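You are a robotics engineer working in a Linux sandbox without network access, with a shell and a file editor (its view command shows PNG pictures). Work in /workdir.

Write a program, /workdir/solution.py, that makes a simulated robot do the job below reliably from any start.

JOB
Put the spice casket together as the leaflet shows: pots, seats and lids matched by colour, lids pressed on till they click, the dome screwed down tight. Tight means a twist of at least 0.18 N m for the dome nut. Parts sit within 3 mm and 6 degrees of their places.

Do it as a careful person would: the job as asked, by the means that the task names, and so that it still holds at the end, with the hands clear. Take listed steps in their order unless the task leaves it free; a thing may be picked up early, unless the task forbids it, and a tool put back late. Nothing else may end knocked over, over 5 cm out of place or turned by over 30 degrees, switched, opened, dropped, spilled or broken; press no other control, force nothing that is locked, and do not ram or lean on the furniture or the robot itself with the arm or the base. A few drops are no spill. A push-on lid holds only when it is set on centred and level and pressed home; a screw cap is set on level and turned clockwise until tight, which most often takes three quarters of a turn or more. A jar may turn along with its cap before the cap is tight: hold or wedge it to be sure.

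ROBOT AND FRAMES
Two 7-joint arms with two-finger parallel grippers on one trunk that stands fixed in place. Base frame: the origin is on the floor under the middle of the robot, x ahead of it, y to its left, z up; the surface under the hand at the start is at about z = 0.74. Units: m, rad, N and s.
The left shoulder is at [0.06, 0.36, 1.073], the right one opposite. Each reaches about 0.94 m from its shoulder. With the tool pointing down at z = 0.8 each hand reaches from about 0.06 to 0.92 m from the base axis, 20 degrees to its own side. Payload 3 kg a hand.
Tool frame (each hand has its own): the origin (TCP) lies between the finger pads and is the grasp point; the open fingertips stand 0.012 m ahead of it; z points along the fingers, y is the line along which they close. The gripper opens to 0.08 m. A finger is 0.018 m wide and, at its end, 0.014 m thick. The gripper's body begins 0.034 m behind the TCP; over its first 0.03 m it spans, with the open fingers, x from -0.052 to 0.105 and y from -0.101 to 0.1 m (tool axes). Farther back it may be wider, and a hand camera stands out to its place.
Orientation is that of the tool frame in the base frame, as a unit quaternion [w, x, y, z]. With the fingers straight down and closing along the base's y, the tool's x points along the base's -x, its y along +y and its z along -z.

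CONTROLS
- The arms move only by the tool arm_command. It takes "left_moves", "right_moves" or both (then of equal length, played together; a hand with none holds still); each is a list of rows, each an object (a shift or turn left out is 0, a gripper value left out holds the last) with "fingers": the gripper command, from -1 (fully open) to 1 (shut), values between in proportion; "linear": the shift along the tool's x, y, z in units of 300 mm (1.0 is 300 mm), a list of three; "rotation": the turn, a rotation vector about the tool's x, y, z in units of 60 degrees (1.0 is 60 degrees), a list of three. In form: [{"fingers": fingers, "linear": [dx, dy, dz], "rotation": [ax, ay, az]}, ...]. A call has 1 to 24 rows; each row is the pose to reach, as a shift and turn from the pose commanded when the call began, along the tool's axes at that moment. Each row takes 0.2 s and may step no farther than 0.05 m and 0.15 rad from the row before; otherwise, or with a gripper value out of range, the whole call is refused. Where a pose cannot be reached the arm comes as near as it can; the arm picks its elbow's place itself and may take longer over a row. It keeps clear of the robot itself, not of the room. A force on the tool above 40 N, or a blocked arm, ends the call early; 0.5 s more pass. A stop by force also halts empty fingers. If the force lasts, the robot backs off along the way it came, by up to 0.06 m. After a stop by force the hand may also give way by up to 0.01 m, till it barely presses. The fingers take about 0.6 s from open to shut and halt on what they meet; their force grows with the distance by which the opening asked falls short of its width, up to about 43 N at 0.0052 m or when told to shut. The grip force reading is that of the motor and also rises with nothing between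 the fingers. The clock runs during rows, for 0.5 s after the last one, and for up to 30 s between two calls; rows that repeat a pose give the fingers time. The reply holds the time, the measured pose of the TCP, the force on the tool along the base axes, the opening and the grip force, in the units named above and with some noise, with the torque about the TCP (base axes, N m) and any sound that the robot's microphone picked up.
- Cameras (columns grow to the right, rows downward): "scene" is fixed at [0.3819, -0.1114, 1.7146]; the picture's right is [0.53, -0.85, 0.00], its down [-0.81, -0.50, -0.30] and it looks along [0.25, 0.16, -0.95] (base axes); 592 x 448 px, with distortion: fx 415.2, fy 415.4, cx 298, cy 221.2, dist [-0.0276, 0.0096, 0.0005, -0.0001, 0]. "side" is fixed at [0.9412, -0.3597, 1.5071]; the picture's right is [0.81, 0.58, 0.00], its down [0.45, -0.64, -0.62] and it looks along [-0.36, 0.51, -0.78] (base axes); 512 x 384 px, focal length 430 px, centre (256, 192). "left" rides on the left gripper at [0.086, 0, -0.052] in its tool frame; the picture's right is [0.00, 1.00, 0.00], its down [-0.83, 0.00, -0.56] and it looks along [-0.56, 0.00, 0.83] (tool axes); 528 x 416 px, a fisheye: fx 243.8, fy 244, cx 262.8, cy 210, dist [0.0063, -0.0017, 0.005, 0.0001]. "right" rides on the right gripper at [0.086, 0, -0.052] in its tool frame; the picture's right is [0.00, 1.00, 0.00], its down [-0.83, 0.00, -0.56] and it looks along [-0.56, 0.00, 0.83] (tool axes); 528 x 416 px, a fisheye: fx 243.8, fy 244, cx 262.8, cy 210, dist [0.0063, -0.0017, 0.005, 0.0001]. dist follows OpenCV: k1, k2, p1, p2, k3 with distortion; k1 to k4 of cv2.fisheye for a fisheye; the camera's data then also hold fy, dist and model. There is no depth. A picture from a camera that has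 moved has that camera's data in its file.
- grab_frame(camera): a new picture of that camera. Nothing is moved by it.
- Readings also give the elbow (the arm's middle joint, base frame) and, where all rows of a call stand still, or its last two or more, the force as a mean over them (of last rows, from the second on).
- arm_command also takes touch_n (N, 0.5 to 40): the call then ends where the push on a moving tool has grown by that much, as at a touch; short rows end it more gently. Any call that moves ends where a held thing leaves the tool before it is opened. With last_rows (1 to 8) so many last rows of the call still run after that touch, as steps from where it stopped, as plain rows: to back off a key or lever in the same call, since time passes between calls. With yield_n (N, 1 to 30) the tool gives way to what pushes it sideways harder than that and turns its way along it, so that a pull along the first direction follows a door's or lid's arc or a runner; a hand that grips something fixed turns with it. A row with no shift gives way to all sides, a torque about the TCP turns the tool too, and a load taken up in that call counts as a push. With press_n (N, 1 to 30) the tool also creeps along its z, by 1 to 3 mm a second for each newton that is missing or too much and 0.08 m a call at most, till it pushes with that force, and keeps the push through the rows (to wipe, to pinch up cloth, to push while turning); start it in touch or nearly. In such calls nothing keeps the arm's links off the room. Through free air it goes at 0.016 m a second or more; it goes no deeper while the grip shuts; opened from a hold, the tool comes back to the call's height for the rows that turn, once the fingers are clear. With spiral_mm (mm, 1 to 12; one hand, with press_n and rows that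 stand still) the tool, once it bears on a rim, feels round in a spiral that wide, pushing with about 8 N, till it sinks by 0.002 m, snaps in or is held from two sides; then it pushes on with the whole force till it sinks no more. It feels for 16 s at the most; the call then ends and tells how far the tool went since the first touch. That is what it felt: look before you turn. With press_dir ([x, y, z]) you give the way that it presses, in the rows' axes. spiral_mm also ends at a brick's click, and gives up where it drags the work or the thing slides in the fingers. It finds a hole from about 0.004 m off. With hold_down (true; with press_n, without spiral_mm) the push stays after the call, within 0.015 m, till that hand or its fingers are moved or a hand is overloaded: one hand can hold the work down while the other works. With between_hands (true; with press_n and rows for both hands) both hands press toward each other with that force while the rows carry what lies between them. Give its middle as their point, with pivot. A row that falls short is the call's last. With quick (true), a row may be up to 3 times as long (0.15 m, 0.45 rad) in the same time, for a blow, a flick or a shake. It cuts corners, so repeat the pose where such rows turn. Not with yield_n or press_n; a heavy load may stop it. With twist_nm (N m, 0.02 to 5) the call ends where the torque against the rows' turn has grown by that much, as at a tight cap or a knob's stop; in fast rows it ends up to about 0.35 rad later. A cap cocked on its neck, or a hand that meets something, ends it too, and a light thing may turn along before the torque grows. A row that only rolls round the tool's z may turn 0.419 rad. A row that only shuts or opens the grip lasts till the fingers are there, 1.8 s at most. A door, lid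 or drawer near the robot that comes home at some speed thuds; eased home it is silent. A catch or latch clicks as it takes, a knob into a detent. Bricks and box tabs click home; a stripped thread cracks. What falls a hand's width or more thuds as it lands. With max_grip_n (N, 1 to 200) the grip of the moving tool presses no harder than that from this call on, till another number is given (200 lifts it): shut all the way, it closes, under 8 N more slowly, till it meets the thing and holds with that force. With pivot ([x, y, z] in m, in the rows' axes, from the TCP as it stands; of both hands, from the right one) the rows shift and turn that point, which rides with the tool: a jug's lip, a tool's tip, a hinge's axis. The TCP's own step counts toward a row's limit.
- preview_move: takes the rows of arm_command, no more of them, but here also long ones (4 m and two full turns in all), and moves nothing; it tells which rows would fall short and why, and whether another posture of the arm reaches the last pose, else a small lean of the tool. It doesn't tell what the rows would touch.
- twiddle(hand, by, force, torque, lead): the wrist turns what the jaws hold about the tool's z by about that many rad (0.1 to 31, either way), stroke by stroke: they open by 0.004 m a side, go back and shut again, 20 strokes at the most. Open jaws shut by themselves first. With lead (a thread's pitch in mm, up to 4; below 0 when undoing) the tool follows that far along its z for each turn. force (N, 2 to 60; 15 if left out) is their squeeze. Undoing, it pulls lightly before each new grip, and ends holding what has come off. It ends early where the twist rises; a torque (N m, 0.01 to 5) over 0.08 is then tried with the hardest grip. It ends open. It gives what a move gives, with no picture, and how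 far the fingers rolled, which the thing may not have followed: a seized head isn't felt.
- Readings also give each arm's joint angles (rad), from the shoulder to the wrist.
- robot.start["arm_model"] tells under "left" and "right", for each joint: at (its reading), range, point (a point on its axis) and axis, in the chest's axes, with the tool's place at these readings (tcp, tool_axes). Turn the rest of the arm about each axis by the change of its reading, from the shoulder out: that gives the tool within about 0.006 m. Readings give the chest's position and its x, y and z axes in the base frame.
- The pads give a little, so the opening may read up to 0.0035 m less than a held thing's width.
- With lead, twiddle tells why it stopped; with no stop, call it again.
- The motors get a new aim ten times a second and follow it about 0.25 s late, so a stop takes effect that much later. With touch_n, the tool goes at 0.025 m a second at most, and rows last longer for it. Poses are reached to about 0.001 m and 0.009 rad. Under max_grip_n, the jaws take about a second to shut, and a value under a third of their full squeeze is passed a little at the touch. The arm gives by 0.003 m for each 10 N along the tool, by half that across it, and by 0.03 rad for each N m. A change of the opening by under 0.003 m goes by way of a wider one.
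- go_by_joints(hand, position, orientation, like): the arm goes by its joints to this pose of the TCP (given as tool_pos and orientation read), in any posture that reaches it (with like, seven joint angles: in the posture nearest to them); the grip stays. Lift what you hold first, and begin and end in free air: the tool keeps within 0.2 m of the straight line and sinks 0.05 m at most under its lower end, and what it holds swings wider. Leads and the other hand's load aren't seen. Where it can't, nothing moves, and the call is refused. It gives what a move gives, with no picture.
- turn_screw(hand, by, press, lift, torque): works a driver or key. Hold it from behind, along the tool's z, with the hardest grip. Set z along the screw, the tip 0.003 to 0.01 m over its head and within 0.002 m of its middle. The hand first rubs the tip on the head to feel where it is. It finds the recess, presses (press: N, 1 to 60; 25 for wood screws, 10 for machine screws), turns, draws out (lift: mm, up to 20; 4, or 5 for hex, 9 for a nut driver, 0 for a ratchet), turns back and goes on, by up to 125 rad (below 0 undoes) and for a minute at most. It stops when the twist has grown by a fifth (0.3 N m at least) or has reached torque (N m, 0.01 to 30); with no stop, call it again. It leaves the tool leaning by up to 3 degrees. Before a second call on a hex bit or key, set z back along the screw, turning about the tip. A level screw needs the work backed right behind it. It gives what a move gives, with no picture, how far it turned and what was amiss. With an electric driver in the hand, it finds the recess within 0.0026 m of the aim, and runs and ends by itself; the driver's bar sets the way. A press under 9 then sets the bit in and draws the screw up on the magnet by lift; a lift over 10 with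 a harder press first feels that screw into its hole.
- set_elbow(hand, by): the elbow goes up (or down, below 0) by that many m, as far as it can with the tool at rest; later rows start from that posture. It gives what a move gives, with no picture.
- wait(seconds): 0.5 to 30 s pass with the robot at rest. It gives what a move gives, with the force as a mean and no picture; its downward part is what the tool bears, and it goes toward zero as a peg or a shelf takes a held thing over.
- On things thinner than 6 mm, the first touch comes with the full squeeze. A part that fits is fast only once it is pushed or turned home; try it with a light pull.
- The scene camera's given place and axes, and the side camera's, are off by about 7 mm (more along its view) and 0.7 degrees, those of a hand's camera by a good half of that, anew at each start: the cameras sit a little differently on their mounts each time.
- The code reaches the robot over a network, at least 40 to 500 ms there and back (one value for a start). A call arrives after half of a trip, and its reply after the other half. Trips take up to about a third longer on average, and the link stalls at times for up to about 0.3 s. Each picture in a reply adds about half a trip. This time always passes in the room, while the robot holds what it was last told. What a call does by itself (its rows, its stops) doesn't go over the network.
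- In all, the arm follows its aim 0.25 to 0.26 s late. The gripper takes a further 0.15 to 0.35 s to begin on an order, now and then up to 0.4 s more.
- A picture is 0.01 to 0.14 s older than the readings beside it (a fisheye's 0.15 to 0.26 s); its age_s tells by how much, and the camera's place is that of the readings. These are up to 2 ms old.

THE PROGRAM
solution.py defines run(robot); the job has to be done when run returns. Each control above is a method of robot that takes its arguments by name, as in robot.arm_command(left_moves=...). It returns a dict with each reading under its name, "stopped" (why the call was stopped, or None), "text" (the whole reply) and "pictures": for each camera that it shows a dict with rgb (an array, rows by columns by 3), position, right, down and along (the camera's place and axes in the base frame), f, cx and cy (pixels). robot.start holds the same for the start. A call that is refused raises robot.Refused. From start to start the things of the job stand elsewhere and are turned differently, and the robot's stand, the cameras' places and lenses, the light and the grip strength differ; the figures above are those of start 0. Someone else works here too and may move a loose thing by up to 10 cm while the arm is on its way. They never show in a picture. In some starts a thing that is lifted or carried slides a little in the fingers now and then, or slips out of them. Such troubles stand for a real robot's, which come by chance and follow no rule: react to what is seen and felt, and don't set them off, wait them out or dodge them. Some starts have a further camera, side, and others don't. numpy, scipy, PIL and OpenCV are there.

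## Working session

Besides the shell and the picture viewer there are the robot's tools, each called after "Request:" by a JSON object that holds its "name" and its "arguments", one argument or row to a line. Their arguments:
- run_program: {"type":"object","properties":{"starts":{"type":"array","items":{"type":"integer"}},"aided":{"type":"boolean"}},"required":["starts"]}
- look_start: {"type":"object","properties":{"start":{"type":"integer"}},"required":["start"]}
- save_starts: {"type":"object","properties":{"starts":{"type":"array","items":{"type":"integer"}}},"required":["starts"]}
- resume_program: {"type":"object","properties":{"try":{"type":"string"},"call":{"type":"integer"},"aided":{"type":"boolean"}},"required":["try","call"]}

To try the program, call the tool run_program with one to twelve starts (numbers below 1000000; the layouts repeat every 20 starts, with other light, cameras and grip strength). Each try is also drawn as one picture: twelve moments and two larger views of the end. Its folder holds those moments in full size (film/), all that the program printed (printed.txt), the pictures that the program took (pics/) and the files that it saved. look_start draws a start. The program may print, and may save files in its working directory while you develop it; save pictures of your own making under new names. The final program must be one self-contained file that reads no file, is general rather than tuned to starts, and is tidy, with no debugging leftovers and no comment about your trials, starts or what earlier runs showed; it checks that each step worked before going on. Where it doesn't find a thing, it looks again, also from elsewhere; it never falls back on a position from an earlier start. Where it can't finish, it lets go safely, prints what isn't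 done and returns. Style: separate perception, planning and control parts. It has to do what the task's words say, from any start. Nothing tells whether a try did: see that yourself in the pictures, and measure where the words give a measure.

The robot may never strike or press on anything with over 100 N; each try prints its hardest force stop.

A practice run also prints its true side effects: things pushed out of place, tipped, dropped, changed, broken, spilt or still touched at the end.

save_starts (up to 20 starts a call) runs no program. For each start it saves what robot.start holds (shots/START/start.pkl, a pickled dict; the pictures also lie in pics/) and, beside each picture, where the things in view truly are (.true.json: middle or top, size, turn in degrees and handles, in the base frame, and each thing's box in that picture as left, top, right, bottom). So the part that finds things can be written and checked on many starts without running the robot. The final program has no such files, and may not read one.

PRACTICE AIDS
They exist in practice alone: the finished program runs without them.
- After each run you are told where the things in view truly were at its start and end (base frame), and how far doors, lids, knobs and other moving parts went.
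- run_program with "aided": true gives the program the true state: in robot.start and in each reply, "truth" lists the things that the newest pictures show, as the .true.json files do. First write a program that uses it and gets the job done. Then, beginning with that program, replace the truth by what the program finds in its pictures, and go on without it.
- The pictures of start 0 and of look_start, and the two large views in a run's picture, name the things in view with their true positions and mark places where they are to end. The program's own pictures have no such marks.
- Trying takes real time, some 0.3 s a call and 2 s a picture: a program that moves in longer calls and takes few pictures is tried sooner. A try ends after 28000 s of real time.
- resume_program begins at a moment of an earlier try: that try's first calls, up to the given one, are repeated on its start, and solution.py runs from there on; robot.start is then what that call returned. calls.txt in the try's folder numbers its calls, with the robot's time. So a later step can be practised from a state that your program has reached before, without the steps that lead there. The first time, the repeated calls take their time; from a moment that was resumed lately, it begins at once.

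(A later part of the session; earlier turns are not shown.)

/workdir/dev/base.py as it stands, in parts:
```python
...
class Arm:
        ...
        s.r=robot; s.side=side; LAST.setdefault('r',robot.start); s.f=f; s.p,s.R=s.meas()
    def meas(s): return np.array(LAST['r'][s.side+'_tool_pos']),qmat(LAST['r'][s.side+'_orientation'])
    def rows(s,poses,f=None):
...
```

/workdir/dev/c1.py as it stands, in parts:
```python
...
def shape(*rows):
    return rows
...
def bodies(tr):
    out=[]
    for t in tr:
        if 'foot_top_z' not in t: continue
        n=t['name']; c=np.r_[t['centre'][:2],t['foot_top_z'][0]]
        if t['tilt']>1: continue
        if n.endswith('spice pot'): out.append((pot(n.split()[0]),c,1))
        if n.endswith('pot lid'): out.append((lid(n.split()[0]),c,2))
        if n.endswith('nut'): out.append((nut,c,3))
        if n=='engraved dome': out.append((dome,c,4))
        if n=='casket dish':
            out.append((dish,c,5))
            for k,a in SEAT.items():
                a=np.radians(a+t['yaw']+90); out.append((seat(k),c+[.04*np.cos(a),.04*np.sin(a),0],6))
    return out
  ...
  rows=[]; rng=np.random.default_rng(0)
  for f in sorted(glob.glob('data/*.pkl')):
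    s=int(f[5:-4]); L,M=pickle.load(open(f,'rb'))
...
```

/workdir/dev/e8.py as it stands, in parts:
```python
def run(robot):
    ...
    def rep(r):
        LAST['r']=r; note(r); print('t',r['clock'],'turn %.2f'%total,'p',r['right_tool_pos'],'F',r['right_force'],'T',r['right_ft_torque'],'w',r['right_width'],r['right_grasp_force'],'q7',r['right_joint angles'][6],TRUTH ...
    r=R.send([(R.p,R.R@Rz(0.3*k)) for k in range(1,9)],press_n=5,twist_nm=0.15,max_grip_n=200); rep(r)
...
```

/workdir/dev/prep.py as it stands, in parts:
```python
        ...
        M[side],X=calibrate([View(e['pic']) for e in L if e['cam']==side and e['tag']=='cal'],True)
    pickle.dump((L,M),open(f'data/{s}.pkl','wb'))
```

View /workdir/v/a.png

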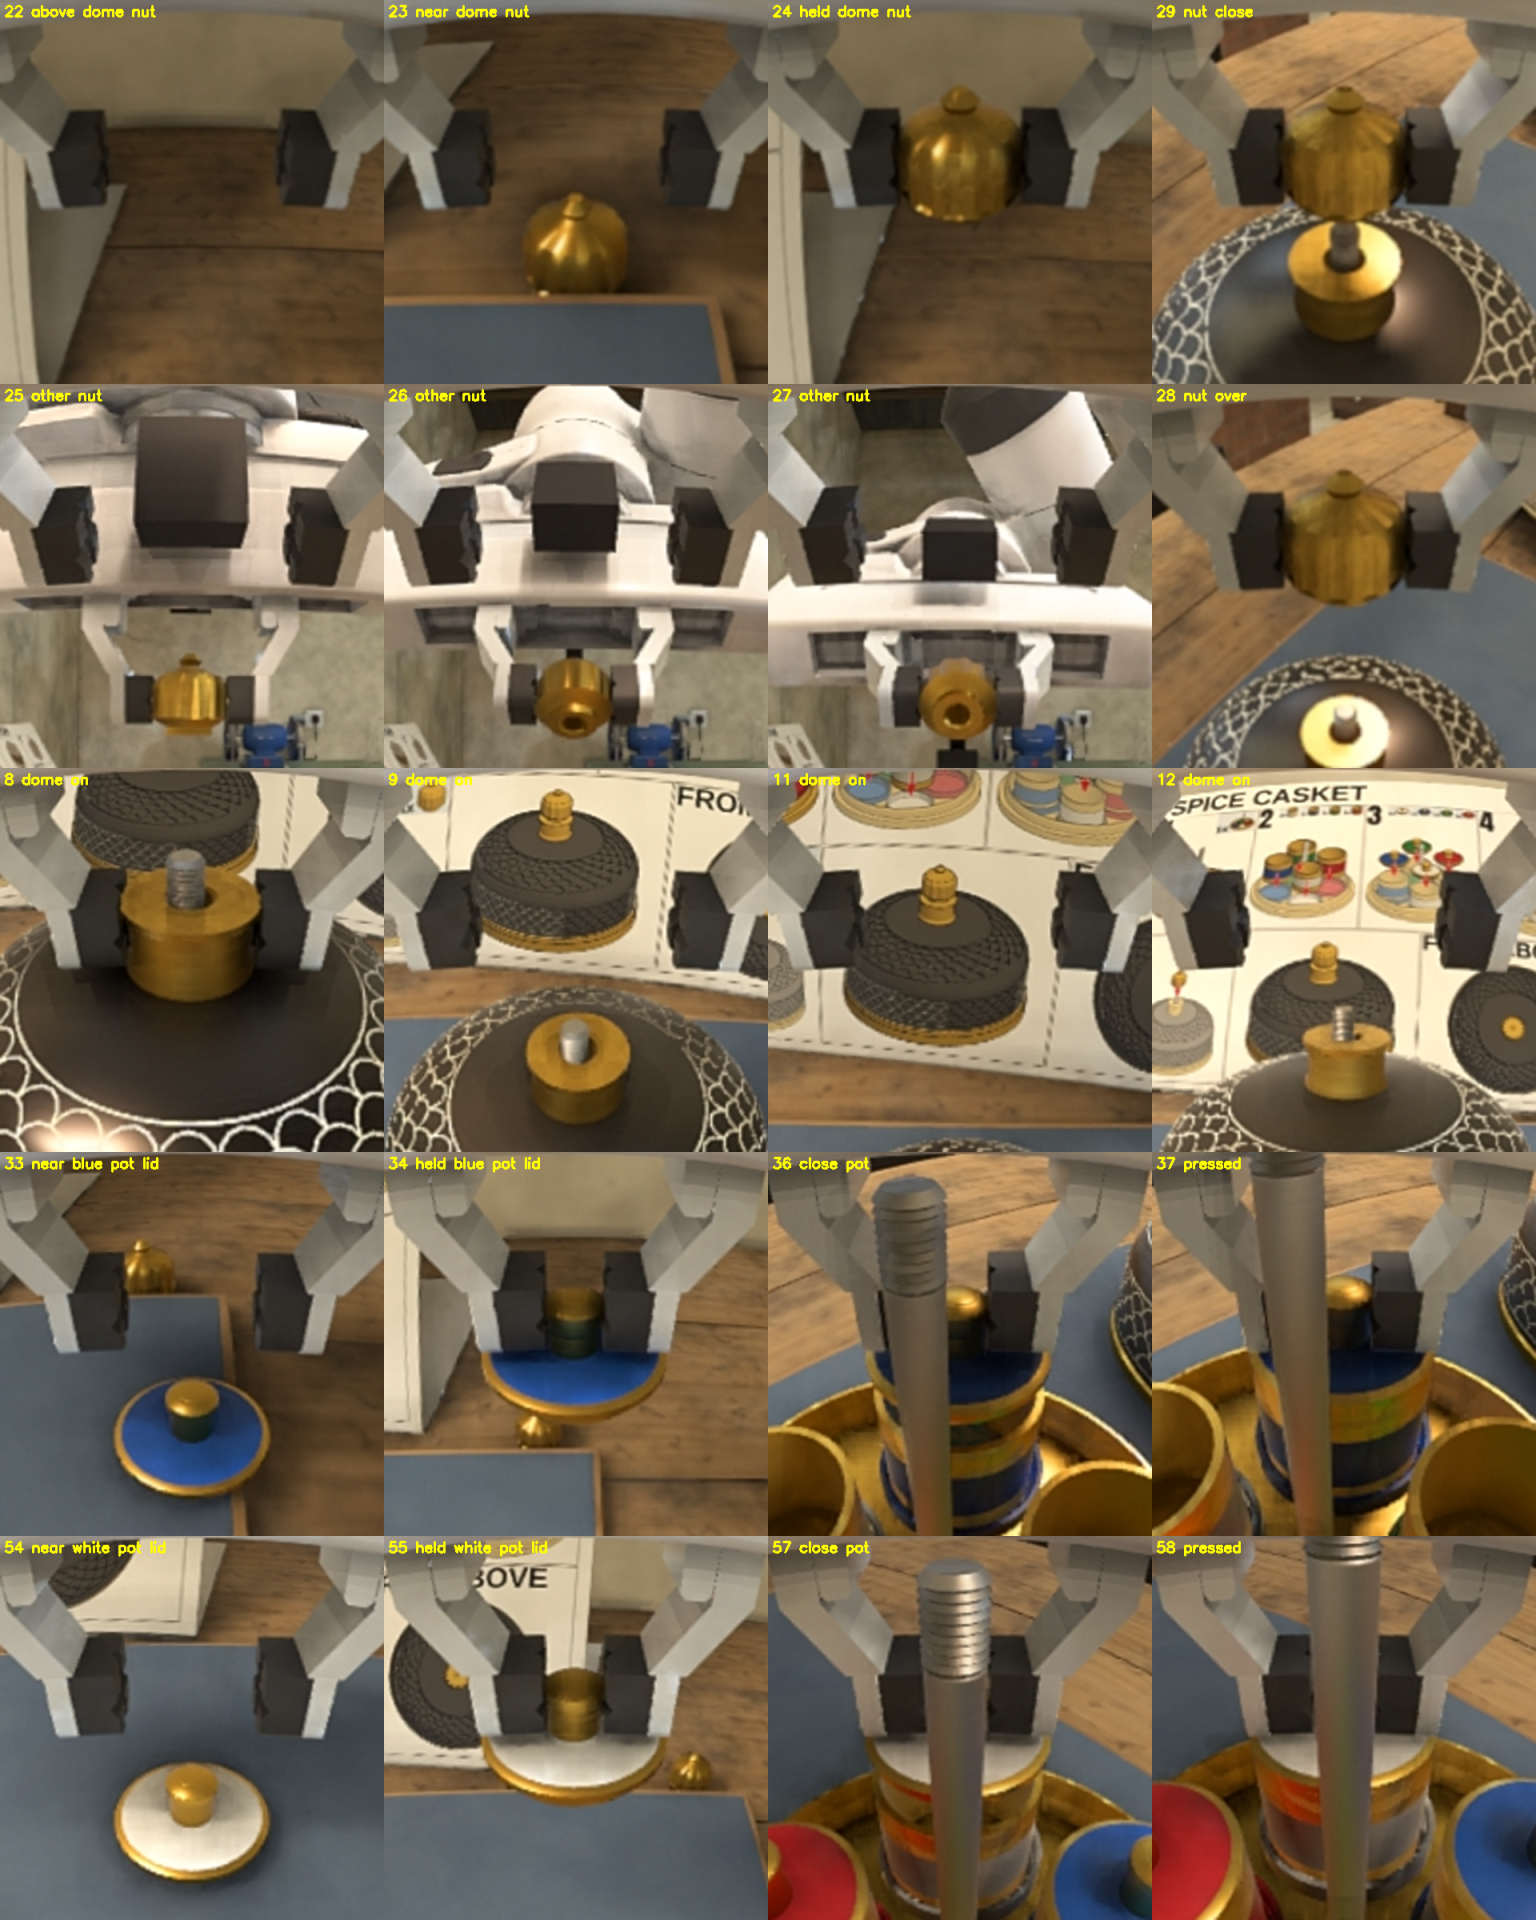

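```bash
cd /workdir; cat > src/a_head.py <<'E'
"""Assemble the spice casket: pots into their seats, lids onto the pots, dome on, nut tight.

The file has four parts: the shapes of the kit and the hand, perception, planning and control.
Lengths are in metres and angles in radians unless a name or a comment says otherwise.
"""
import copy
from dataclasses import dataclass

import cv2
import numpy as np
from scipy import ndimage
from scipy.optimize import least_squares
from scipy.spatial.transform import Rotation

# ======================================================================================
# Geometry: helpers, the kit's shapes and the hand's shape
# ======================================================================================

UP = np.array([0.0, 0.0, 1.0])
WOOD, BOARD, BRASS, RED, GREEN, BLUE, WHITE, GREY, MIRROR = range(9)
COLOURS = {"red": RED, "green": GREEN, "blue": BLUE, "white": WHITE}


def unit(v):
    v = np.asarray(v, float)
    return v / (np.linalg.norm(v, axis=-1, keepdims=True) + 1e-12)


def turn(rotation_vector):
    return Rotation.from_rotvec(rotation_vector).as_matrix()


def rotvec(matrix):
    return Rotation.from_matrix(matrix).as_rotvec()


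def swing(a, b):
    """The shortest rotation that takes direction a to direction b."""
    normal = np.cross(a, b)
    sine = np.linalg.norm(normal)
    if sine < 1e-9:
        normal = np.cross(a, np.eye(3)[np.argmin(np.abs(a))])
    return turn(unit(normal) * np.arctan2(sine, a @ b))


def angle_between(a, b):
    return np.arccos(np.clip(a @ b, -1, 1))


def heading(angle):
    """The level unit vector (or vectors) at this angle from the base's x."""
    return np.stack([np.cos(angle), np.sin(angle), np.zeros_like(angle, float)], -1)


def bearing(v):
    return np.arctan2(v[..., 1], v[..., 0])


def wrap(angle):
    return (angle + np.pi) % (2 * np.pi) - np.pi


def ramp(x, zero, one):
    return np.clip((x - zero) / (one - zero), 0, 1)


class Piece:
    """A surface of revolution; each row is (radius mm, height mm, material up to the next row)."""

    def __init__(self, rows, offset=(0, 0, 0)):
        rows = np.array(rows, float)
        self.r, self.z = rows[:, 0] / 1000, rows[:, 1] / 1000
        self.material = rows[:-1, 2].astype(int)
        self.offset = np.array(offset, float)
        self.middle = self.offset + UP * (self.z.min() + self.z.max()) / 2
        self.extent = np.hypot(self.r, self.z + self.offset[2] - self.middle[2]).max()


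def pot_piece(paint, offset=(0, 0, 0)):
    return Piece([(0, 0, BRASS), (22, 0, BRASS), (22, 10, paint), (22, 28, BRASS), (22, 38, BRASS),
                  (19.3, 38, BRASS), (19.3, 2, BRASS), (0, 2, BRASS)], offset)


def lid_piece(paint, offset=(0, 0, 0)):
    return Piece([(0, 0, BRASS), (18.5, 0, BRASS), (19, 6, BRASS), (22, 6, BRASS), (22, 8, BRASS),
                  (20, 8, paint), (6, 10, MIRROR), (6.5, 20.5, BRASS), (4.5, 22.5, BRASS), (0, 23, BRASS)], offset)


def seat_piece(paint, offset):
    return Piece([(25.4, 4, paint), (25.4, 12, paint), (23, 12, paint), (23, 5, paint), (0, 5, paint)], offset)


DISH_PIECE = Piece([(0, 0, BRASS), (77, 0, BRASS), (77, 10.5, BRASS), (70.5, 10.5, BRASS), (70.5, 22, BRASS),
                    (68, 22, BRASS), (68, 4, BRASS), (0, 4, BRASS)])
POST_PIECE = Piece([(4, 4, MIRROR), (4, 100, GREY), (4, 109, GREY), (3, 110, GREY), (0, 110, GREY)])
DOME_PIECE = Piece([(72, 0, BRASS), (76, 0, BRASS), (76, 3, GREY), (75, 38, GREY), (70, 51, GREY),
                    (58, 61, GREY), (41.5, 67.5, GREY), (14, 72, BRASS), (14, 87, BRASS), (15, 87, BRASS),
                    (15, 89, BRASS), (5, 89, MIRROR), (5, 72, MIRROR)])
NUT_PIECE = Piece([(0, 0, BRASS), (9.5, 0, BRASS), (10, 3, BRASS), (14, 6, BRASS), (14, 18, BRASS),
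                   (3, 24, BRASS), (3.7, 26, BRASS), (0, 30, BRASS)])

SEAT_ANGLE = {"red": 0.0, "green": np.pi / 2, "blue": np.pi, "white": -np.pi / 2}
SEAT_CIRCLE = 0.040
SEAT_FLOOR = 0.005      # a seated pot's foot over the dish's foot
LID_HOME = 0.032        # a home lid's foot over its pot's foot
DOME_HOME = 0.0105      # the seated dome's foot over the dish's foot
POST_TOP = 0.110
NUT_HOME = 0.0997       # the tight nut's foot over the dish's foot
BOARD_THICKNESS = 0.012


def seat_offset(colour):
    return SEAT_CIRCLE * heading(SEAT_ANGLE[colour])


def pieces_of(kind, colour):
    if kind == "dish":
        return [DISH_PIECE, POST_PIECE] + [seat_piece(COLOURS[c], seat_offset(c)) for c in COLOURS]
    if kind in ("pot", "lid"):
        return [(pot_piece if kind == "pot" else lid_piece)(COLOURS[colour])]
    return [{"dome": DOME_PIECE, "nut": NUT_PIECE}[kind]]


class Thing:
    """A part of the kit at a pose: `foot` is the middle of its underside, `axes` its frame."""

    def __init__(self, name, foot=(0, 0, 0), axes=np.eye(3)):
        self.name = name
        self.colour, _, self.kind = name.rpartition(" ")
        self.pieces = pieces_of(self.kind, self.colour)
        self.radius = max(p.r.max() for p in self.pieces)
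        self.height = max(p.z.max() for p in self.pieces)
        self.foot, self.axes = np.array(foot, float), axes
        self.support = 0.0      # the share of its outline that the pictures bore out

    def at(self, foot, axes=None):
        moved = copy.copy(self)
        moved.foot, moved.axes = np.array(foot, float), self.axes if axes is None else axes
        return moved

    def point(self, local):
        return self.foot + np.asarray(local) @ self.axes.T

    @property
    def axis(self):
        return self.axes[:, 2]

    @property
    def middle(self):
        return self.foot + self.axis * self.height / 2

    @property
    def tilt(self):
        return angle_between(self.axis, UP)

    def surface(self, step=0.004):
        """Points spread over the whole surface."""
        points = []
        for piece in self.pieces:
            along = np.r_[0, np.cumsum(np.hypot(np.diff(piece.r), np.diff(piece.z)))]
            for s in np.union1d(along, np.arange(0, along[-1], step)):
                r, z = np.interp(s, along, piece.r), np.interp(s, along, piece.z)
                ring = heading(np.linspace(0, 2 * np.pi, 2 + int(2 * np.pi * r / step), endpoint=False))
                points.append(piece.offset + r * ring + z * UP)
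        return self.point(np.vstack(points))


CAMERA_PLACE = np.array([0.086, 0.0, -0.052])      # in the tool's frame
CAMERA_ALONG = unit([-0.5627, 0.0, 0.8266])
FULL_OPENING = 0.08


def finger_boxes(opening):
    """Both fingers as boxes (lowest corner, highest corner) in the tool's frame."""
    half = opening / 2
    one = [((-0.009, half, -0.012), (0.009, half + 0.0145, 0.012)),
           ((-0.010, half + 0.008, -0.021), (0.010, half + 0.023, -0.010)),
           ((-0.011, half + 0.014, -0.036), (0.011, half + 0.030, -0.019))]
    other = [((lo[0], -hi[1], lo[2]), (hi[0], -lo[1], hi[2])) for lo, hi in one]
    return np.array(one + other)


BODY_BOXES = np.array([((-0.021, -0.102, -0.060), (0.021, 0.102, -0.034)),      # palm
                       ((-0.032, -0.102, -0.105), (0.032, 0.102, -0.055)),
                       ((-0.053, -0.017, -0.085), (-0.028, 0.017, -0.044)),     # plug box
                       ((0.025, -0.008, -0.103), (0.085, 0.008, -0.070)),       # camera stalk
                       ((0.074, -0.018, -0.090), (0.110, 0.018, -0.048)),       # camera
                       ((-0.060, -0.060, -0.270), (0.060, 0.060, -0.100))])     # wrist
E
cat > src/b_see.py <<'E'


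# ======================================================================================
# Perception
# ======================================================================================

class View:
    """One picture of a hand's fisheye camera, with its pose and its maps of materials."""

    def __init__(self, picture, tool_pose, opening):
        self.rgb = np.asarray(picture["rgb"])
        u, _, vt = np.linalg.svd(np.column_stack([picture["right"], picture["down"], picture["along"]]))
        self.given_place, self.given_axes = np.array(picture["position"], float), u @ vt
        self.place, self.axes = self.given_place, self.given_axes
        self.focal = np.array([picture["f"], picture.get("fy", picture["f"])])
        self.centre = np.array([picture["cx"], picture["cy"]])
        self.bend = np.r_[np.asarray(picture["dist"], float)[3::-1], 1.0]
        self.tool_pose, self.opening = tool_pose, opening
        self.open = self._open_pixels()
        self.maps = None

    def develop(self, mount, board_rgb):
        """Apply the camera's mount correction and sort the pixels into materials."""
        self.place = self.given_place + self.given_axes @ mount[:3]
        self.axes = self.given_axes @ turn(mount[3:])
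        self.open = self._open_pixels()
        self.maps = material_maps(self.rgb, board_rgb)
        return self

    def _image_radius(self, angle):
        return angle * np.polyval(self.bend, angle * angle)

    def project(self, points):
        q = (points - self.place) @ self.axes
        r = np.hypot(q[..., 0], q[..., 1]) + 1e-12
        scale = self._image_radius(np.minimum(np.arctan2(r, q[..., 2]), 1.6)) / r
        return q[..., :2] * scale[..., None] * self.focal + self.centre

    def camera_rays(self, pixels):
        m = (pixels - self.centre) / self.focal
        r = np.hypot(m[..., 0], m[..., 1]) + 1e-12
        angle = r
        for _ in range(6):
            angle = angle * r / self._image_radius(angle)
        return np.concatenate([m * (np.sin(angle) / r)[..., None], np.cos(angle)[..., None]], -1)

    def _open_pixels(self):
        """The pixels that show the room: inside the lens's circle and not covered by the hand."""
        mask = np.zeros(self.rgb.shape[:2], np.uint8)
        cv2.circle(mask, tuple(int(c) for c in self.centre), int(1.06 * self.focal[0]), 1, -1)
        mask[:3] = mask[-3:] = mask[:, :3] = mask[:, -3:] = 0
        place, axes = self.tool_pose
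        lattice = np.stack(np.meshgrid(*[np.linspace(0, 1, 4)] * 3), -1).reshape(-1, 3)
        palm = [((-0.021, y, -0.07), (0.023, y + 0.026, -0.033)) for y in np.arange(-0.104, 0.1, 0.026)]
        for lo, hi in np.r_[finger_boxes(self.opening), palm]:
            pixels = self.project(place + (lo + lattice * (hi - lo)) @ axes.T)
            cv2.fillConvexPoly(mask, cv2.convexHull(pixels.round().astype(np.int32)), 0)
        return cv2.erode(mask, np.ones((5, 5), np.uint8)) > 0

    def _nearest(self, pixels):
        rows, columns = self.open.shape
        return (np.clip(pixels[..., 1] + 0.5, 0, rows - 1).astype(int),
                np.clip(pixels[..., 0] + 0.5, 0, columns - 1).astype(int))

    def shows(self, pixels):
        return self.open[self._nearest(pixels)]

    def materials(self, pixels):
        """How much each pixel looks like each material, from 0 to 1."""
        return self.maps[self._nearest(pixels)] / np.float32(255)

    def along(self, image, pixels):
        """An image's values at a two-dimensional array of places between the pixels."""
        pixels = pixels.astype(np.float32)
        return cv2.remap(image, pixels[..., 0], pixels[..., 1], cv2.INTER_LINEAR).astype(np.float32)


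def material_maps(rgb, board_rgb):
    """Sort pixels by hue and saturation; the blue board's colour stands for the light and the camera."""
    level = np.log(rgb / board_rgb + 0.1).astype(np.float32)
    redness, blueness = level[..., 0] - level[..., 1] - 0.155, level[..., 2] - level[..., 1] + 0.19
    light = level.mean(-1)
    hue, saturation = np.degrees(np.arctan2(blueness, redness)), np.hypot(redness, blueness)

    def near(red, blue, inner, outer):
        return ramp(np.hypot(redness - red, blueness - blue), outer, inner)

    def vivid(middle, spread, weak, strong):
        return ramp(np.abs((hue - middle + 180) % 360 - 180), spread + 12, spread - 12) * ramp(saturation, weak, strong)

    maps = {WOOD: near(0.175, -0.24, 0.06, 0.12) * ramp(light, -0.55, -0.35),
            BOARD: near(-0.155, 0.19, 0.06, 0.13) * ramp(light, -0.8, -0.55),
            BRASS: vivid(-72, 36, 0.36, 0.62),
            RED: vivid(3, 38, 0.25, 0.7),
            GREEN: vivid(-145, 38, 0.15, 0.55),
            BLUE: vivid(125, 50, 0.29, 0.55),
            WHITE: near(0, 0, 0.07, 0.2) * ramp(light, -0.5, -0.15),
            GREY: near(0.03, -0.05, 0.1, 0.22),
            MIRROR: np.zeros_like(light)}
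    return (255 * np.stack([maps[m] for m in sorted(maps)], -1)).astype(np.uint8)


def board_colour(views):
    """The colour of the board: the bulk of the pixels that are distinctly bluer than they are red."""
    pixels = np.vstack([v.rgb[v.open][::7] for v in views]).astype(float)
    level = np.log(pixels + 8)
    bluish = pixels[(np.abs(level[:, 2] - level[:, 0] - 0.2) < 0.17) & (pixels[:, 1] > 35)]
    return np.median(bluish, 0) if len(bluish) > 0.02 * len(pixels) else None


# ---------------------------------------------------------------- camera mount from the pictures

def keypoints(view):
    grey = cv2.createCLAHE(2.0, (4, 4)).apply(cv2.cvtColor(view.rgb, cv2.COLOR_RGB2GRAY))
    sift = cv2.SIFT_create(1500, contrastThreshold=0.015, enable_precise_upscale=True)
    points, words = sift.detectAndCompute(grey, view.open.astype(np.uint8))
    return view.camera_rays(np.array([k.pt for k in points])), np.sqrt(words / (words.sum(1, keepdims=True) + 1e-6))


def calibrate_mount(views):
    """The camera's shift and turn on its mount that make rays to the same features meet.

    Returns those six numbers and the features' places.
    """
    found = [keypoints(v) for v in views]
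    matches = []
    for i, (rays_i, words_i) in enumerate(found):
        for j, (rays_j, words_j) in enumerate(found[:i]):
            likeness = words_i @ words_j.T
            best = likeness.argmax(1)
            distance = np.sqrt(np.maximum(2 - 2 * np.partition(likeness, -2, axis=1)[:, -2:], 0))
            sure = (distance[:, 1] < 0.82 * distance[:, 0]) & (likeness.argmax(0)[best] == np.arange(len(best)))
            matches.append((np.full(sure.sum(), i), np.full(sure.sum(), j), rays_i[sure], rays_j[best[sure]]))
    first, second, rays_a, rays_b = (np.concatenate(column) for column in zip(*matches))
    given_axes, given_places = np.array([v.given_axes for v in views]), np.array([v.given_place for v in views])

    def intersect(mount):
        axes, places = given_axes @ turn(mount[3:]), given_places + given_axes @ mount[:3]
        a, b = np.einsum("nij,nj->ni", axes[first], rays_a), np.einsum("nij,nj->ni", axes[second], rays_b)
        base = places[second] - places[first]
        miss = (np.cross(a, b) * base).sum(1) / np.sqrt((np.cross(a, base) ** 2 + np.cross(b, base) ** 2).sum(1))
        cosine = (a * b).sum(1)
        depth = ((base * a).sum(1) - cosine * (base * b).sum(1)) / (1 - cosine ** 2 + 1e-9)
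        return miss * views[0].focal[0], depth, places[first] + a * depth[:, None]

    mount = np.zeros(6)
    for gate, scale in ((15, 3), (4, 1), (1.5, 0.4), (1.0, 0.3)):
        miss, depth, points = intersect(mount)
        good = (np.abs(miss) < gate) & (depth > 0.13) & (depth < 1) & (points[:, 2] > 0.6)
        mount = least_squares(lambda m: intersect(m)[0][good], mount, loss="cauchy", f_scale=scale, x_scale=0.003).x
    return mount, intersect(mount)[2][good]


# ---------------------------------------------------------------- fitting a shape to the pictures

def cast(things, origin, rays):
    """The distance to the first surface that each ray meets, and its material (-1 for none)."""
    depth, material = np.full(len(rays), np.inf), np.full(len(rays), -1)
    for thing in things:
        local_origin, local_rays = (origin - thing.foot) @ thing.axes, rays @ thing.axes
        for piece in thing.pieces:
            to_middle = piece.middle - local_origin
            near = np.flatnonzero((local_rays @ to_middle) ** 2 > to_middle @ to_middle - 1.01 * piece.extent ** 2)
            if not len(near):
                continue
            (x, y, z), (dx, dy, dz) = local_origin - piece.offset, local_rays[near].T[:, :, None]
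            dr, dh = np.diff(piece.r), np.diff(piece.z)
            # Along a segment, at the fraction s, the ray's point lies at (px + s qx, py + s qy).
            t0, t1 = (piece.z[:-1] - z) / (dz + 1e-12), dh / (dz + 1e-12)
            px, py, qx, qy = x + t0 * dx, y + t0 * dy, t1 * dx, t1 * dy
            a, b = qx * qx + qy * qy - dr * dr, px * qx + py * qy - piece.r[:-1] * dr
            with np.errstate(invalid="ignore", divide="ignore"):
                root = np.sqrt(b * b - a * (px * px + py * py - piece.r[:-1] ** 2))
                s = np.stack([(-b - root) / a, (-b + root) / a])
            t = t0 + s * t1
            t = np.where((s >= 0) & (s <= 1) & (t > 0), t, np.inf).min(0)
            segment, first = t.argmin(1), t.min(1)
            closer = first < depth[near]
            depth[near[closer]], material[near[closer]] = first[closer], piece.material[segment[closer]]
    return depth, material


def contour_points(thing, eye, spacing):
    """Points and tangents on the thing's circles and on its silhouette lines as seen from `eye`."""
    points, tangents = [], []
    for piece in thing.pieces:
        for r, z in zip(piece.r, piece.z):
            count = min(int(2 * np.pi * r / spacing), 60)
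            ring = heading(np.linspace(0, 2 * np.pi, count, endpoint=False) + 0.1)
            points.append(piece.offset + r * ring + z * UP)
            tangents.append(ring[:, [1, 0, 2]] * [-1, 1, 0])
        local_eye = (eye - thing.foot) @ thing.axes - piece.offset
        for r, z, dr, dz in zip(piece.r, piece.z, np.diff(piece.r), np.diff(piece.z)):
            cosine = (r + dr / dz * (local_eye[2] - z)) / np.hypot(*local_eye[:2]) if dz else 1
            count = min(int(np.hypot(dr, dz) / spacing + 0.5), 12)
            if abs(cosine) < 1 and count:
                s = (np.arange(count)[:, None] + 0.5) / count
                for side in heading(bearing(local_eye) + np.arccos(cosine) * np.array([-1, 1])):
                    points.append(piece.offset + (r + s * dr) * side + (z + s * dz) * UP)
                    tangents.append(np.tile(dr * side + dz * UP, (count, 1)))
    return thing.point(np.vstack(points)), np.vstack(tangents) @ thing.axes.T


def match_edges(thing, view, others, search):
    """Find the thing's visible borders between materials in a picture, within `search` pixels.

    Returns each border point, its normal (pixels per metre), how far along the normal the picture
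    shows that border (pixels), and how clear it is there (0 to 1).
    """
    pixel = np.linalg.norm(thing.middle - view.place) / view.focal[0]
    points, tangents = contour_points(thing, view.place, 3.5 * pixel)
    shown = view.shows(view.project(points))
    sight = points[shown] - view.place
    distance = np.linalg.norm(sight, axis=1)
    across = unit(np.cross(sight, tangents[shown])) * distance[:, None] / view.focal[0]

    def both_sides(things, pixels):
        rays = unit(np.vstack([sight - pixels * across, sight + pixels * across]))
        return (result.reshape(2, -1) for result in cast(things, view.place, rays))

    depth, material = both_sides([thing], 0.01)
    border = (material[0] != material[1]) & (depth.min(0) > distance - 0.002)
    sight, distance, across = sight[border], distance[border], across[border]
    (own_depth, own), (other_depth, other) = both_sides([thing], 1.4), both_sides(others, 1.4)
    material = np.where(own_depth < other_depth, own, other)
    border = ((material[0] != material[1]) & (other_depth.min(0) > distance - 0.001)
              & ((material >= 0) & (material != MIRROR)).any(0))
    points, across, material = view.place + sight[border], across[border], material[:, border]
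    if not len(points):
        return np.zeros((0, 3)), np.zeros((0, 3)), np.zeros(0), np.zeros(0)

    offsets = np.arange(-search - 3, search + 3.25, 0.5)
    middle = view.project(points)
    lines = middle[:, None] + offsets[:, None] * (view.project(points + across) - middle)[:, None]
    maps, each = view.along(view.maps, lines) / 255, np.arange(len(points))
    side = maps[each, :, material[1]] - maps[each, :, material[0]]
    step = (side[:, 9:-3] - side[:, 3:-9]) * view.shows(lines[:, 9:-3]) * view.shows(lines[:, 3:-9])
    best = (step * np.exp(-0.7 * (offsets[6:-6] / search) ** 2)).argmax(1)
    clarity = np.clip(step[each, best], 0, 1)

    # The border lies halfway between the colours on its two sides.
    window = best[:, None] + 6 + np.arange(-4, 5)
    colours = view.along(view.rgb, lines)[each[:, None], window]
    colours -= 0.7 * colours.mean(-1, keepdims=True)
    change = colours[:, -2:].mean(1) - colours[:, :2].mean(1)
    rise = np.maximum(np.einsum("nkc,nc->nk", np.diff(colours, axis=1), change), 1e-6) ** 2
    shift = (rise * (offsets[window[:, :-1]] + 0.25)).sum(1) / rise.sum(1)
    return points, across / (across ** 2).sum(1, keepdims=True), shift, clarity


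FREE = np.array([0.02, 0.02, 0.01, 0.4, 0.4, 0.4])
STANDING = np.array([0.02, 0.02, 1e-6, 1e-6, 1e-6, 0.4])


def fit(thing, views, others=(), freedom=FREE, frame=np.eye(3), searches=(7, 4, 2.5, 2.5)):
    """Move the thing until its borders lie on those in the pictures.

    `freedom` says how far it may be expected to shift along and turn about the axes of `frame`.
    """
    others = [o for o in others if o.name != thing.name]
    moved = np.zeros(6)
    for search in searches:
        points, normals, shift, clarity = map(np.concatenate, zip(*(match_edges(thing, v, others, search)
                                                                    for v in views)))
        slope = np.c_[normals @ frame, np.cross(points - thing.middle, normals) @ frame]
        step = np.zeros(6)
        for scale in np.geomspace(search, max(0.5, search / 5), 6):
            weight = ramp(clarity, 0.15, 0.6) / (1 + ((shift - slope @ step) / scale) ** 2) ** 2
            step = np.linalg.solve((slope.T * weight) @ slope + np.diag(freedom ** -2.0),
                                   (slope.T * weight) @ shift - moved / freedom ** 2)
        moved += step
        axes = turn(frame @ step[3:]) @ thing.axes
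        thing = thing.at(thing.middle + frame @ step[:3] - axes[:, 2] * thing.height / 2, axes)
        thing.support = np.sum((clarity > 0.3) & (np.abs(shift - slope @ step) < 1.2)) / (len(shift) + 10)
    return thing
E
cat > dev/lib.py <<'E'
import sys,pickle,glob,time,os
exec(''.join(open(f).read() for f in sorted(glob.glob('/workdir/src/[ab]*.py'))))
np.set_printoptions(suppress=True,linewidth=220,precision=2)
def qmat(q): return Rotation.from_quat([q[1],q[2],q[3],q[0]]).as_matrix()
NAMES={'casket dish':'dish','engraved dome':'dome','dome nut':'nut'}
for c in COLOURS: NAMES[c+' spice pot']=c+' pot'; NAMES[c+' pot lid']=c+' lid'
def mkview(e):
    r=e['read']; s=e['cam']; return View(e['pic'],(np.array(r[s+'_tool_pos']),qmat(r[s+'_orientation'])),r[s+'_width'])
def load(s):
    L,M=pickle.load(open(f'data/{s}.pkl','rb')); L=[e for e in L if e['cam'] in('left','right')]; V=[mkview(e) for e in L]
    for side in M:
        g=board_colour([v for v,e in zip(V,L) if e['cam']==side and e['tag']=='cal'])
        for v,e in zip(V,L):
            if e['cam']==side: v.develop(M[side],g)
    return L,V
def truth(L):
    T={}
    for e in L[::-1]:
        for t in e['truth']:
            if t['name'] in NAMES:
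                th=Thing(NAMES[t['name']]); th.foot=np.array(t['centre'])-UP*th.height/2; th.true_tilt=t['tilt']; th.true_mid=np.array(t['centre'])
                if t['tilt']<2: th.foot[2]=t['foot_top_z'][0]
                if th.kind=='dish': th.axes=turn(UP*np.radians(t['yaw']+45))
                T[th.name]=th
    return T
STARTS=sorted(int(f[5:-4]) for f in glob.glob('data/*.pkl'))
PAL=np.array([(60,120,170),(160,130,100),(0,200,255),(0,0,255),(0,200,0),(255,60,0),(255,255,255),(90,90,90),(0,0,0)],float)
def classpic(v):
    m=v.maps/255.; m[...,GREY]*=1-m[...,WHITE]; im=np.clip(m@PAL,0,255).astype(np.uint8); im[~v.open]//=3; im[~v.open,2]+=60; return im[::-1,::-1]
def overlay(th,v,others=(),size=200,k=None):
    others=[o for o in others if o.name!=th.name]
    c=v.project(th.middle); R=1.25*np.hypot(th.radius,th.height/2)/np.linalg.norm(th.middle-v.place)*244; k=k or size/2/R
    M=np.array([[-k,0,size/2+k*c[0]],[0,-k,size/2+k*c[1]]]); im=cv2.warpAffine(np.ascontiguousarray(v.rgb[...,::-1]),M,(size,size),flags=cv2.INTER_CUBIC)
    im=np.clip(im*1.4,0,255).astype(np.uint8)
    P,N,s,cl=match_edges(th,v,others,2.5)
    for p,n,a,b in zip(P,N,s,cl):
        u=M@np.r_[v.project(p),1]; w=M@np.r_[v.project(p+n/(n@n)*a),1]
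        if b>0.3: cv2.line(im,tuple((u*16).astype(int)),tuple((w*16).astype(int)),(255,0,255),1,cv2.LINE_AA,4)
        cv2.circle(im,tuple((u*16).astype(int)),14,(255,255,0) if b>0.3 else (0,0,255),-1,cv2.LINE_AA,4)
    return im
def sheet(ims,cols,out='v/a.png'):
    ims=list(ims)
    while len(ims)%cols: ims.append(ims[0]*0)
    cv2.imwrite(out,np.vstack([np.hstack(ims[i:i+cols]) for i in range(0,len(ims),cols)]))
def label(im,t):
    im=np.ascontiguousarray(im); cv2.putText(im,t,(3,14),0,0.45,(0,255,255),1); return im
E
cat > dev/p1.py <<'E'
from lib import *
ims=[]
for s,idx in ((36,(3,8,22)),(27,(0,11,25))):
    L,V=load(s)
    for i in idx: ims+=[V[i].rgb[::-1,::-1,::-1],classpic(V[i])]
sheet(ims,4)
E
PYTHONPATH=dev python dev/p1.py
```

```text
Traceback (most recent call last):
  File "/workdir/dev/p1.py", line 1, in <module>
    from lib import *
  File "/workdir/dev/lib.py", line 2, in <module>
    exec(''.join(open(f).read() for f in sorted(glob.glob('/workdir/src/[ab]*.py'))))
    ~~~~^^^^^^^^^^^^^^^^^^^^^^^^^^^^^^^^^^^^^^^^^^^^^^^^^^^^^^^^^^^^^^^^^^^^^^^^^^^^^
  File "<string>", line 9, in <module>
ModuleNotFoundError: No module named 'cv2'
```

View /workdir/v/a.png

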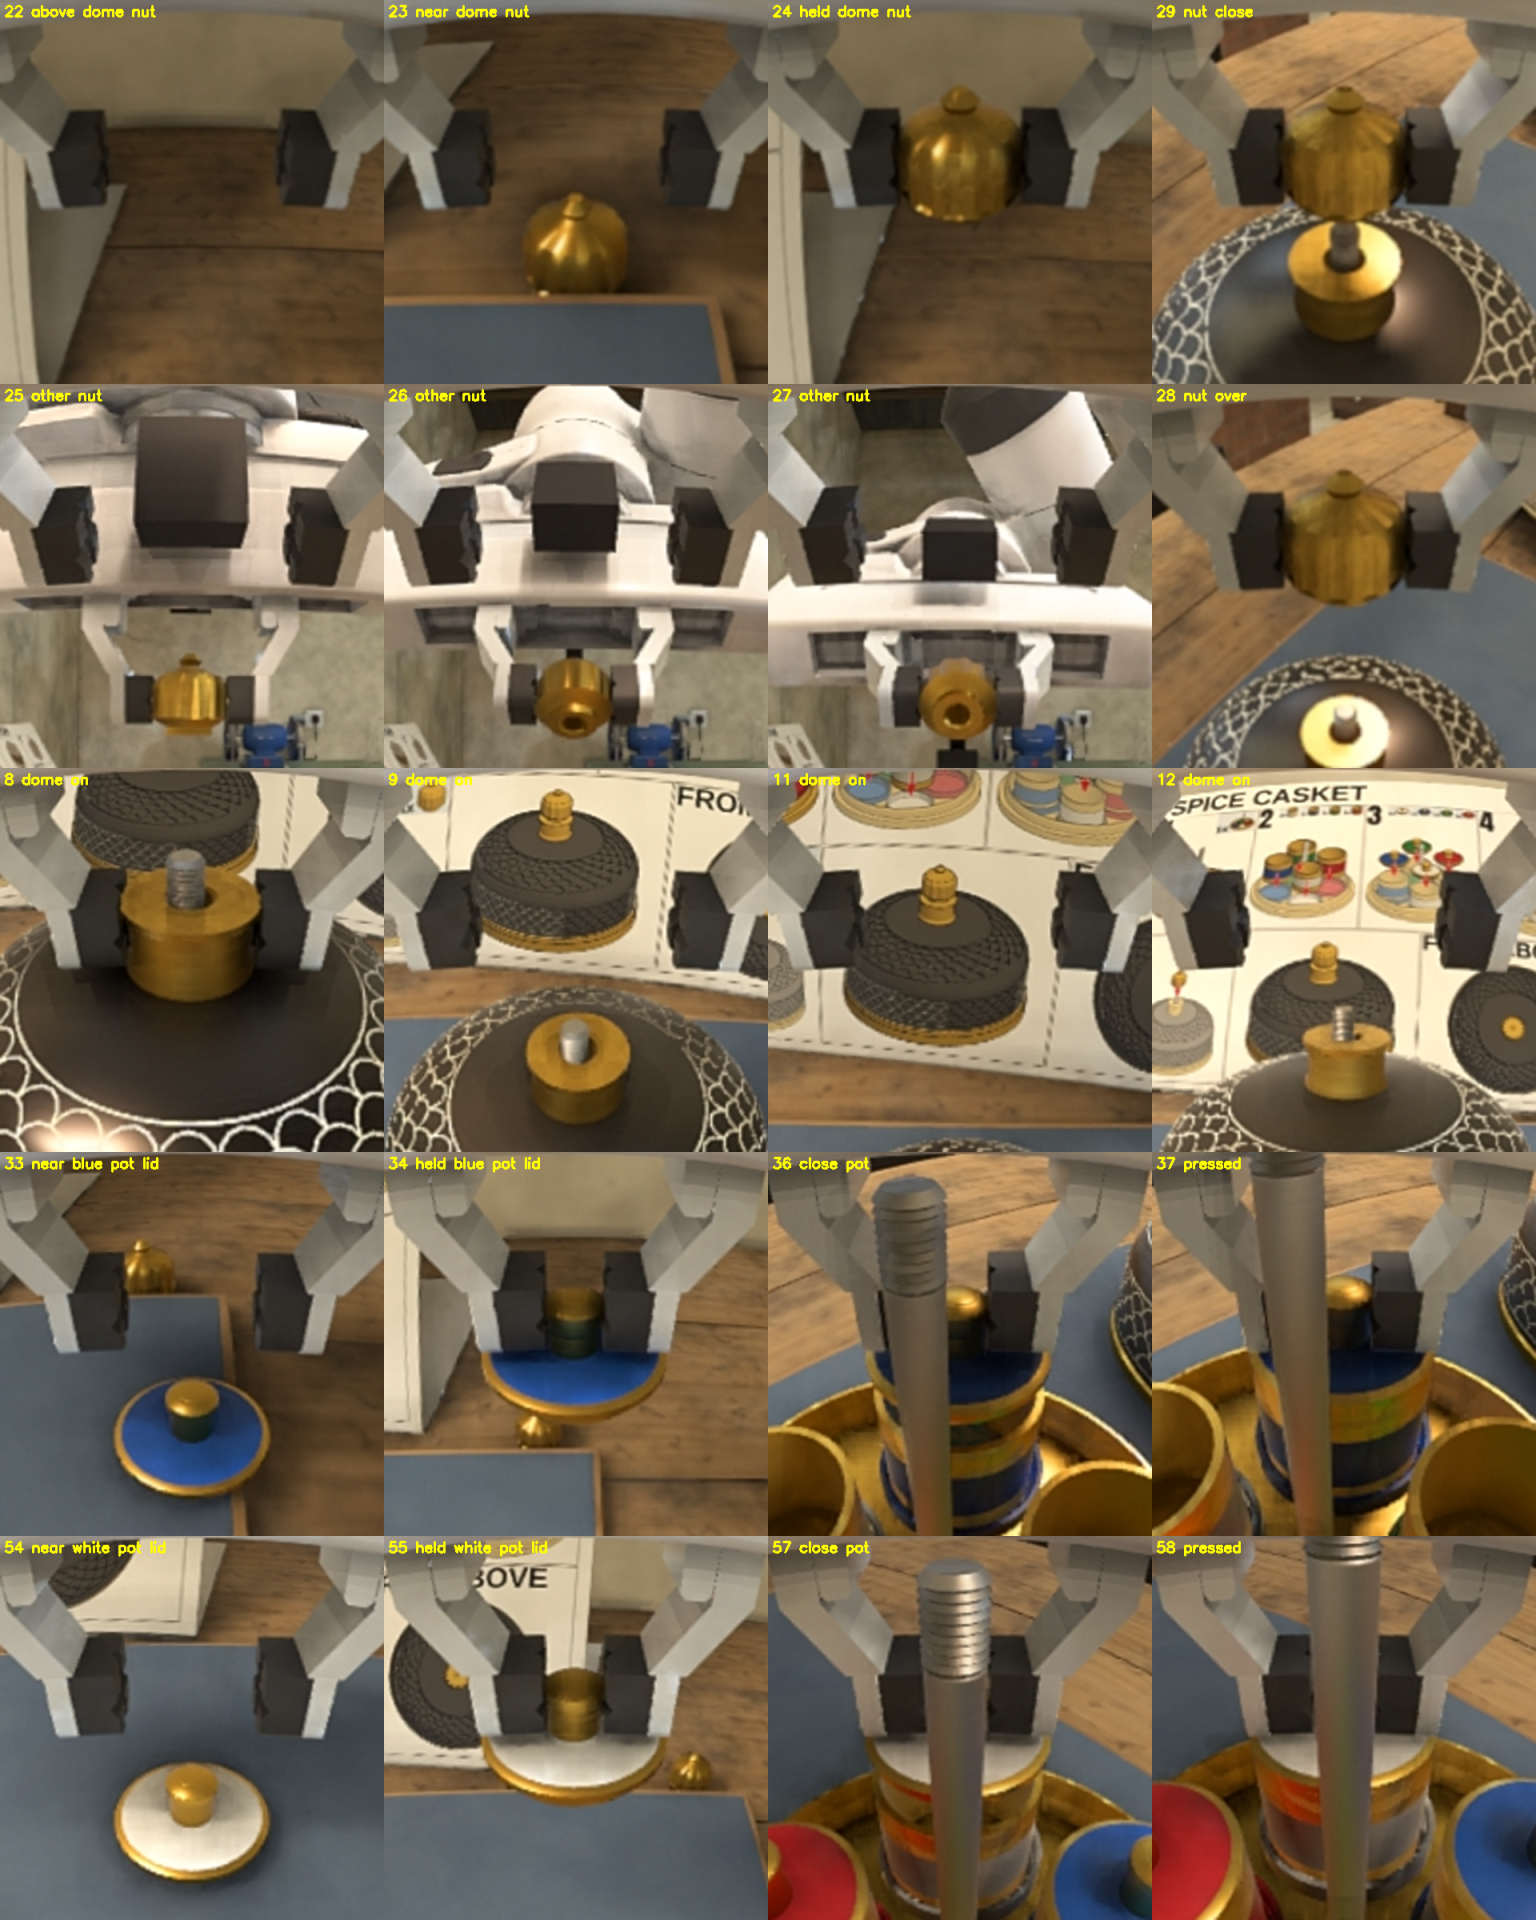

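```bash
cd /workdir; python dev/p1.py && echo ok
```

```text
ok
```

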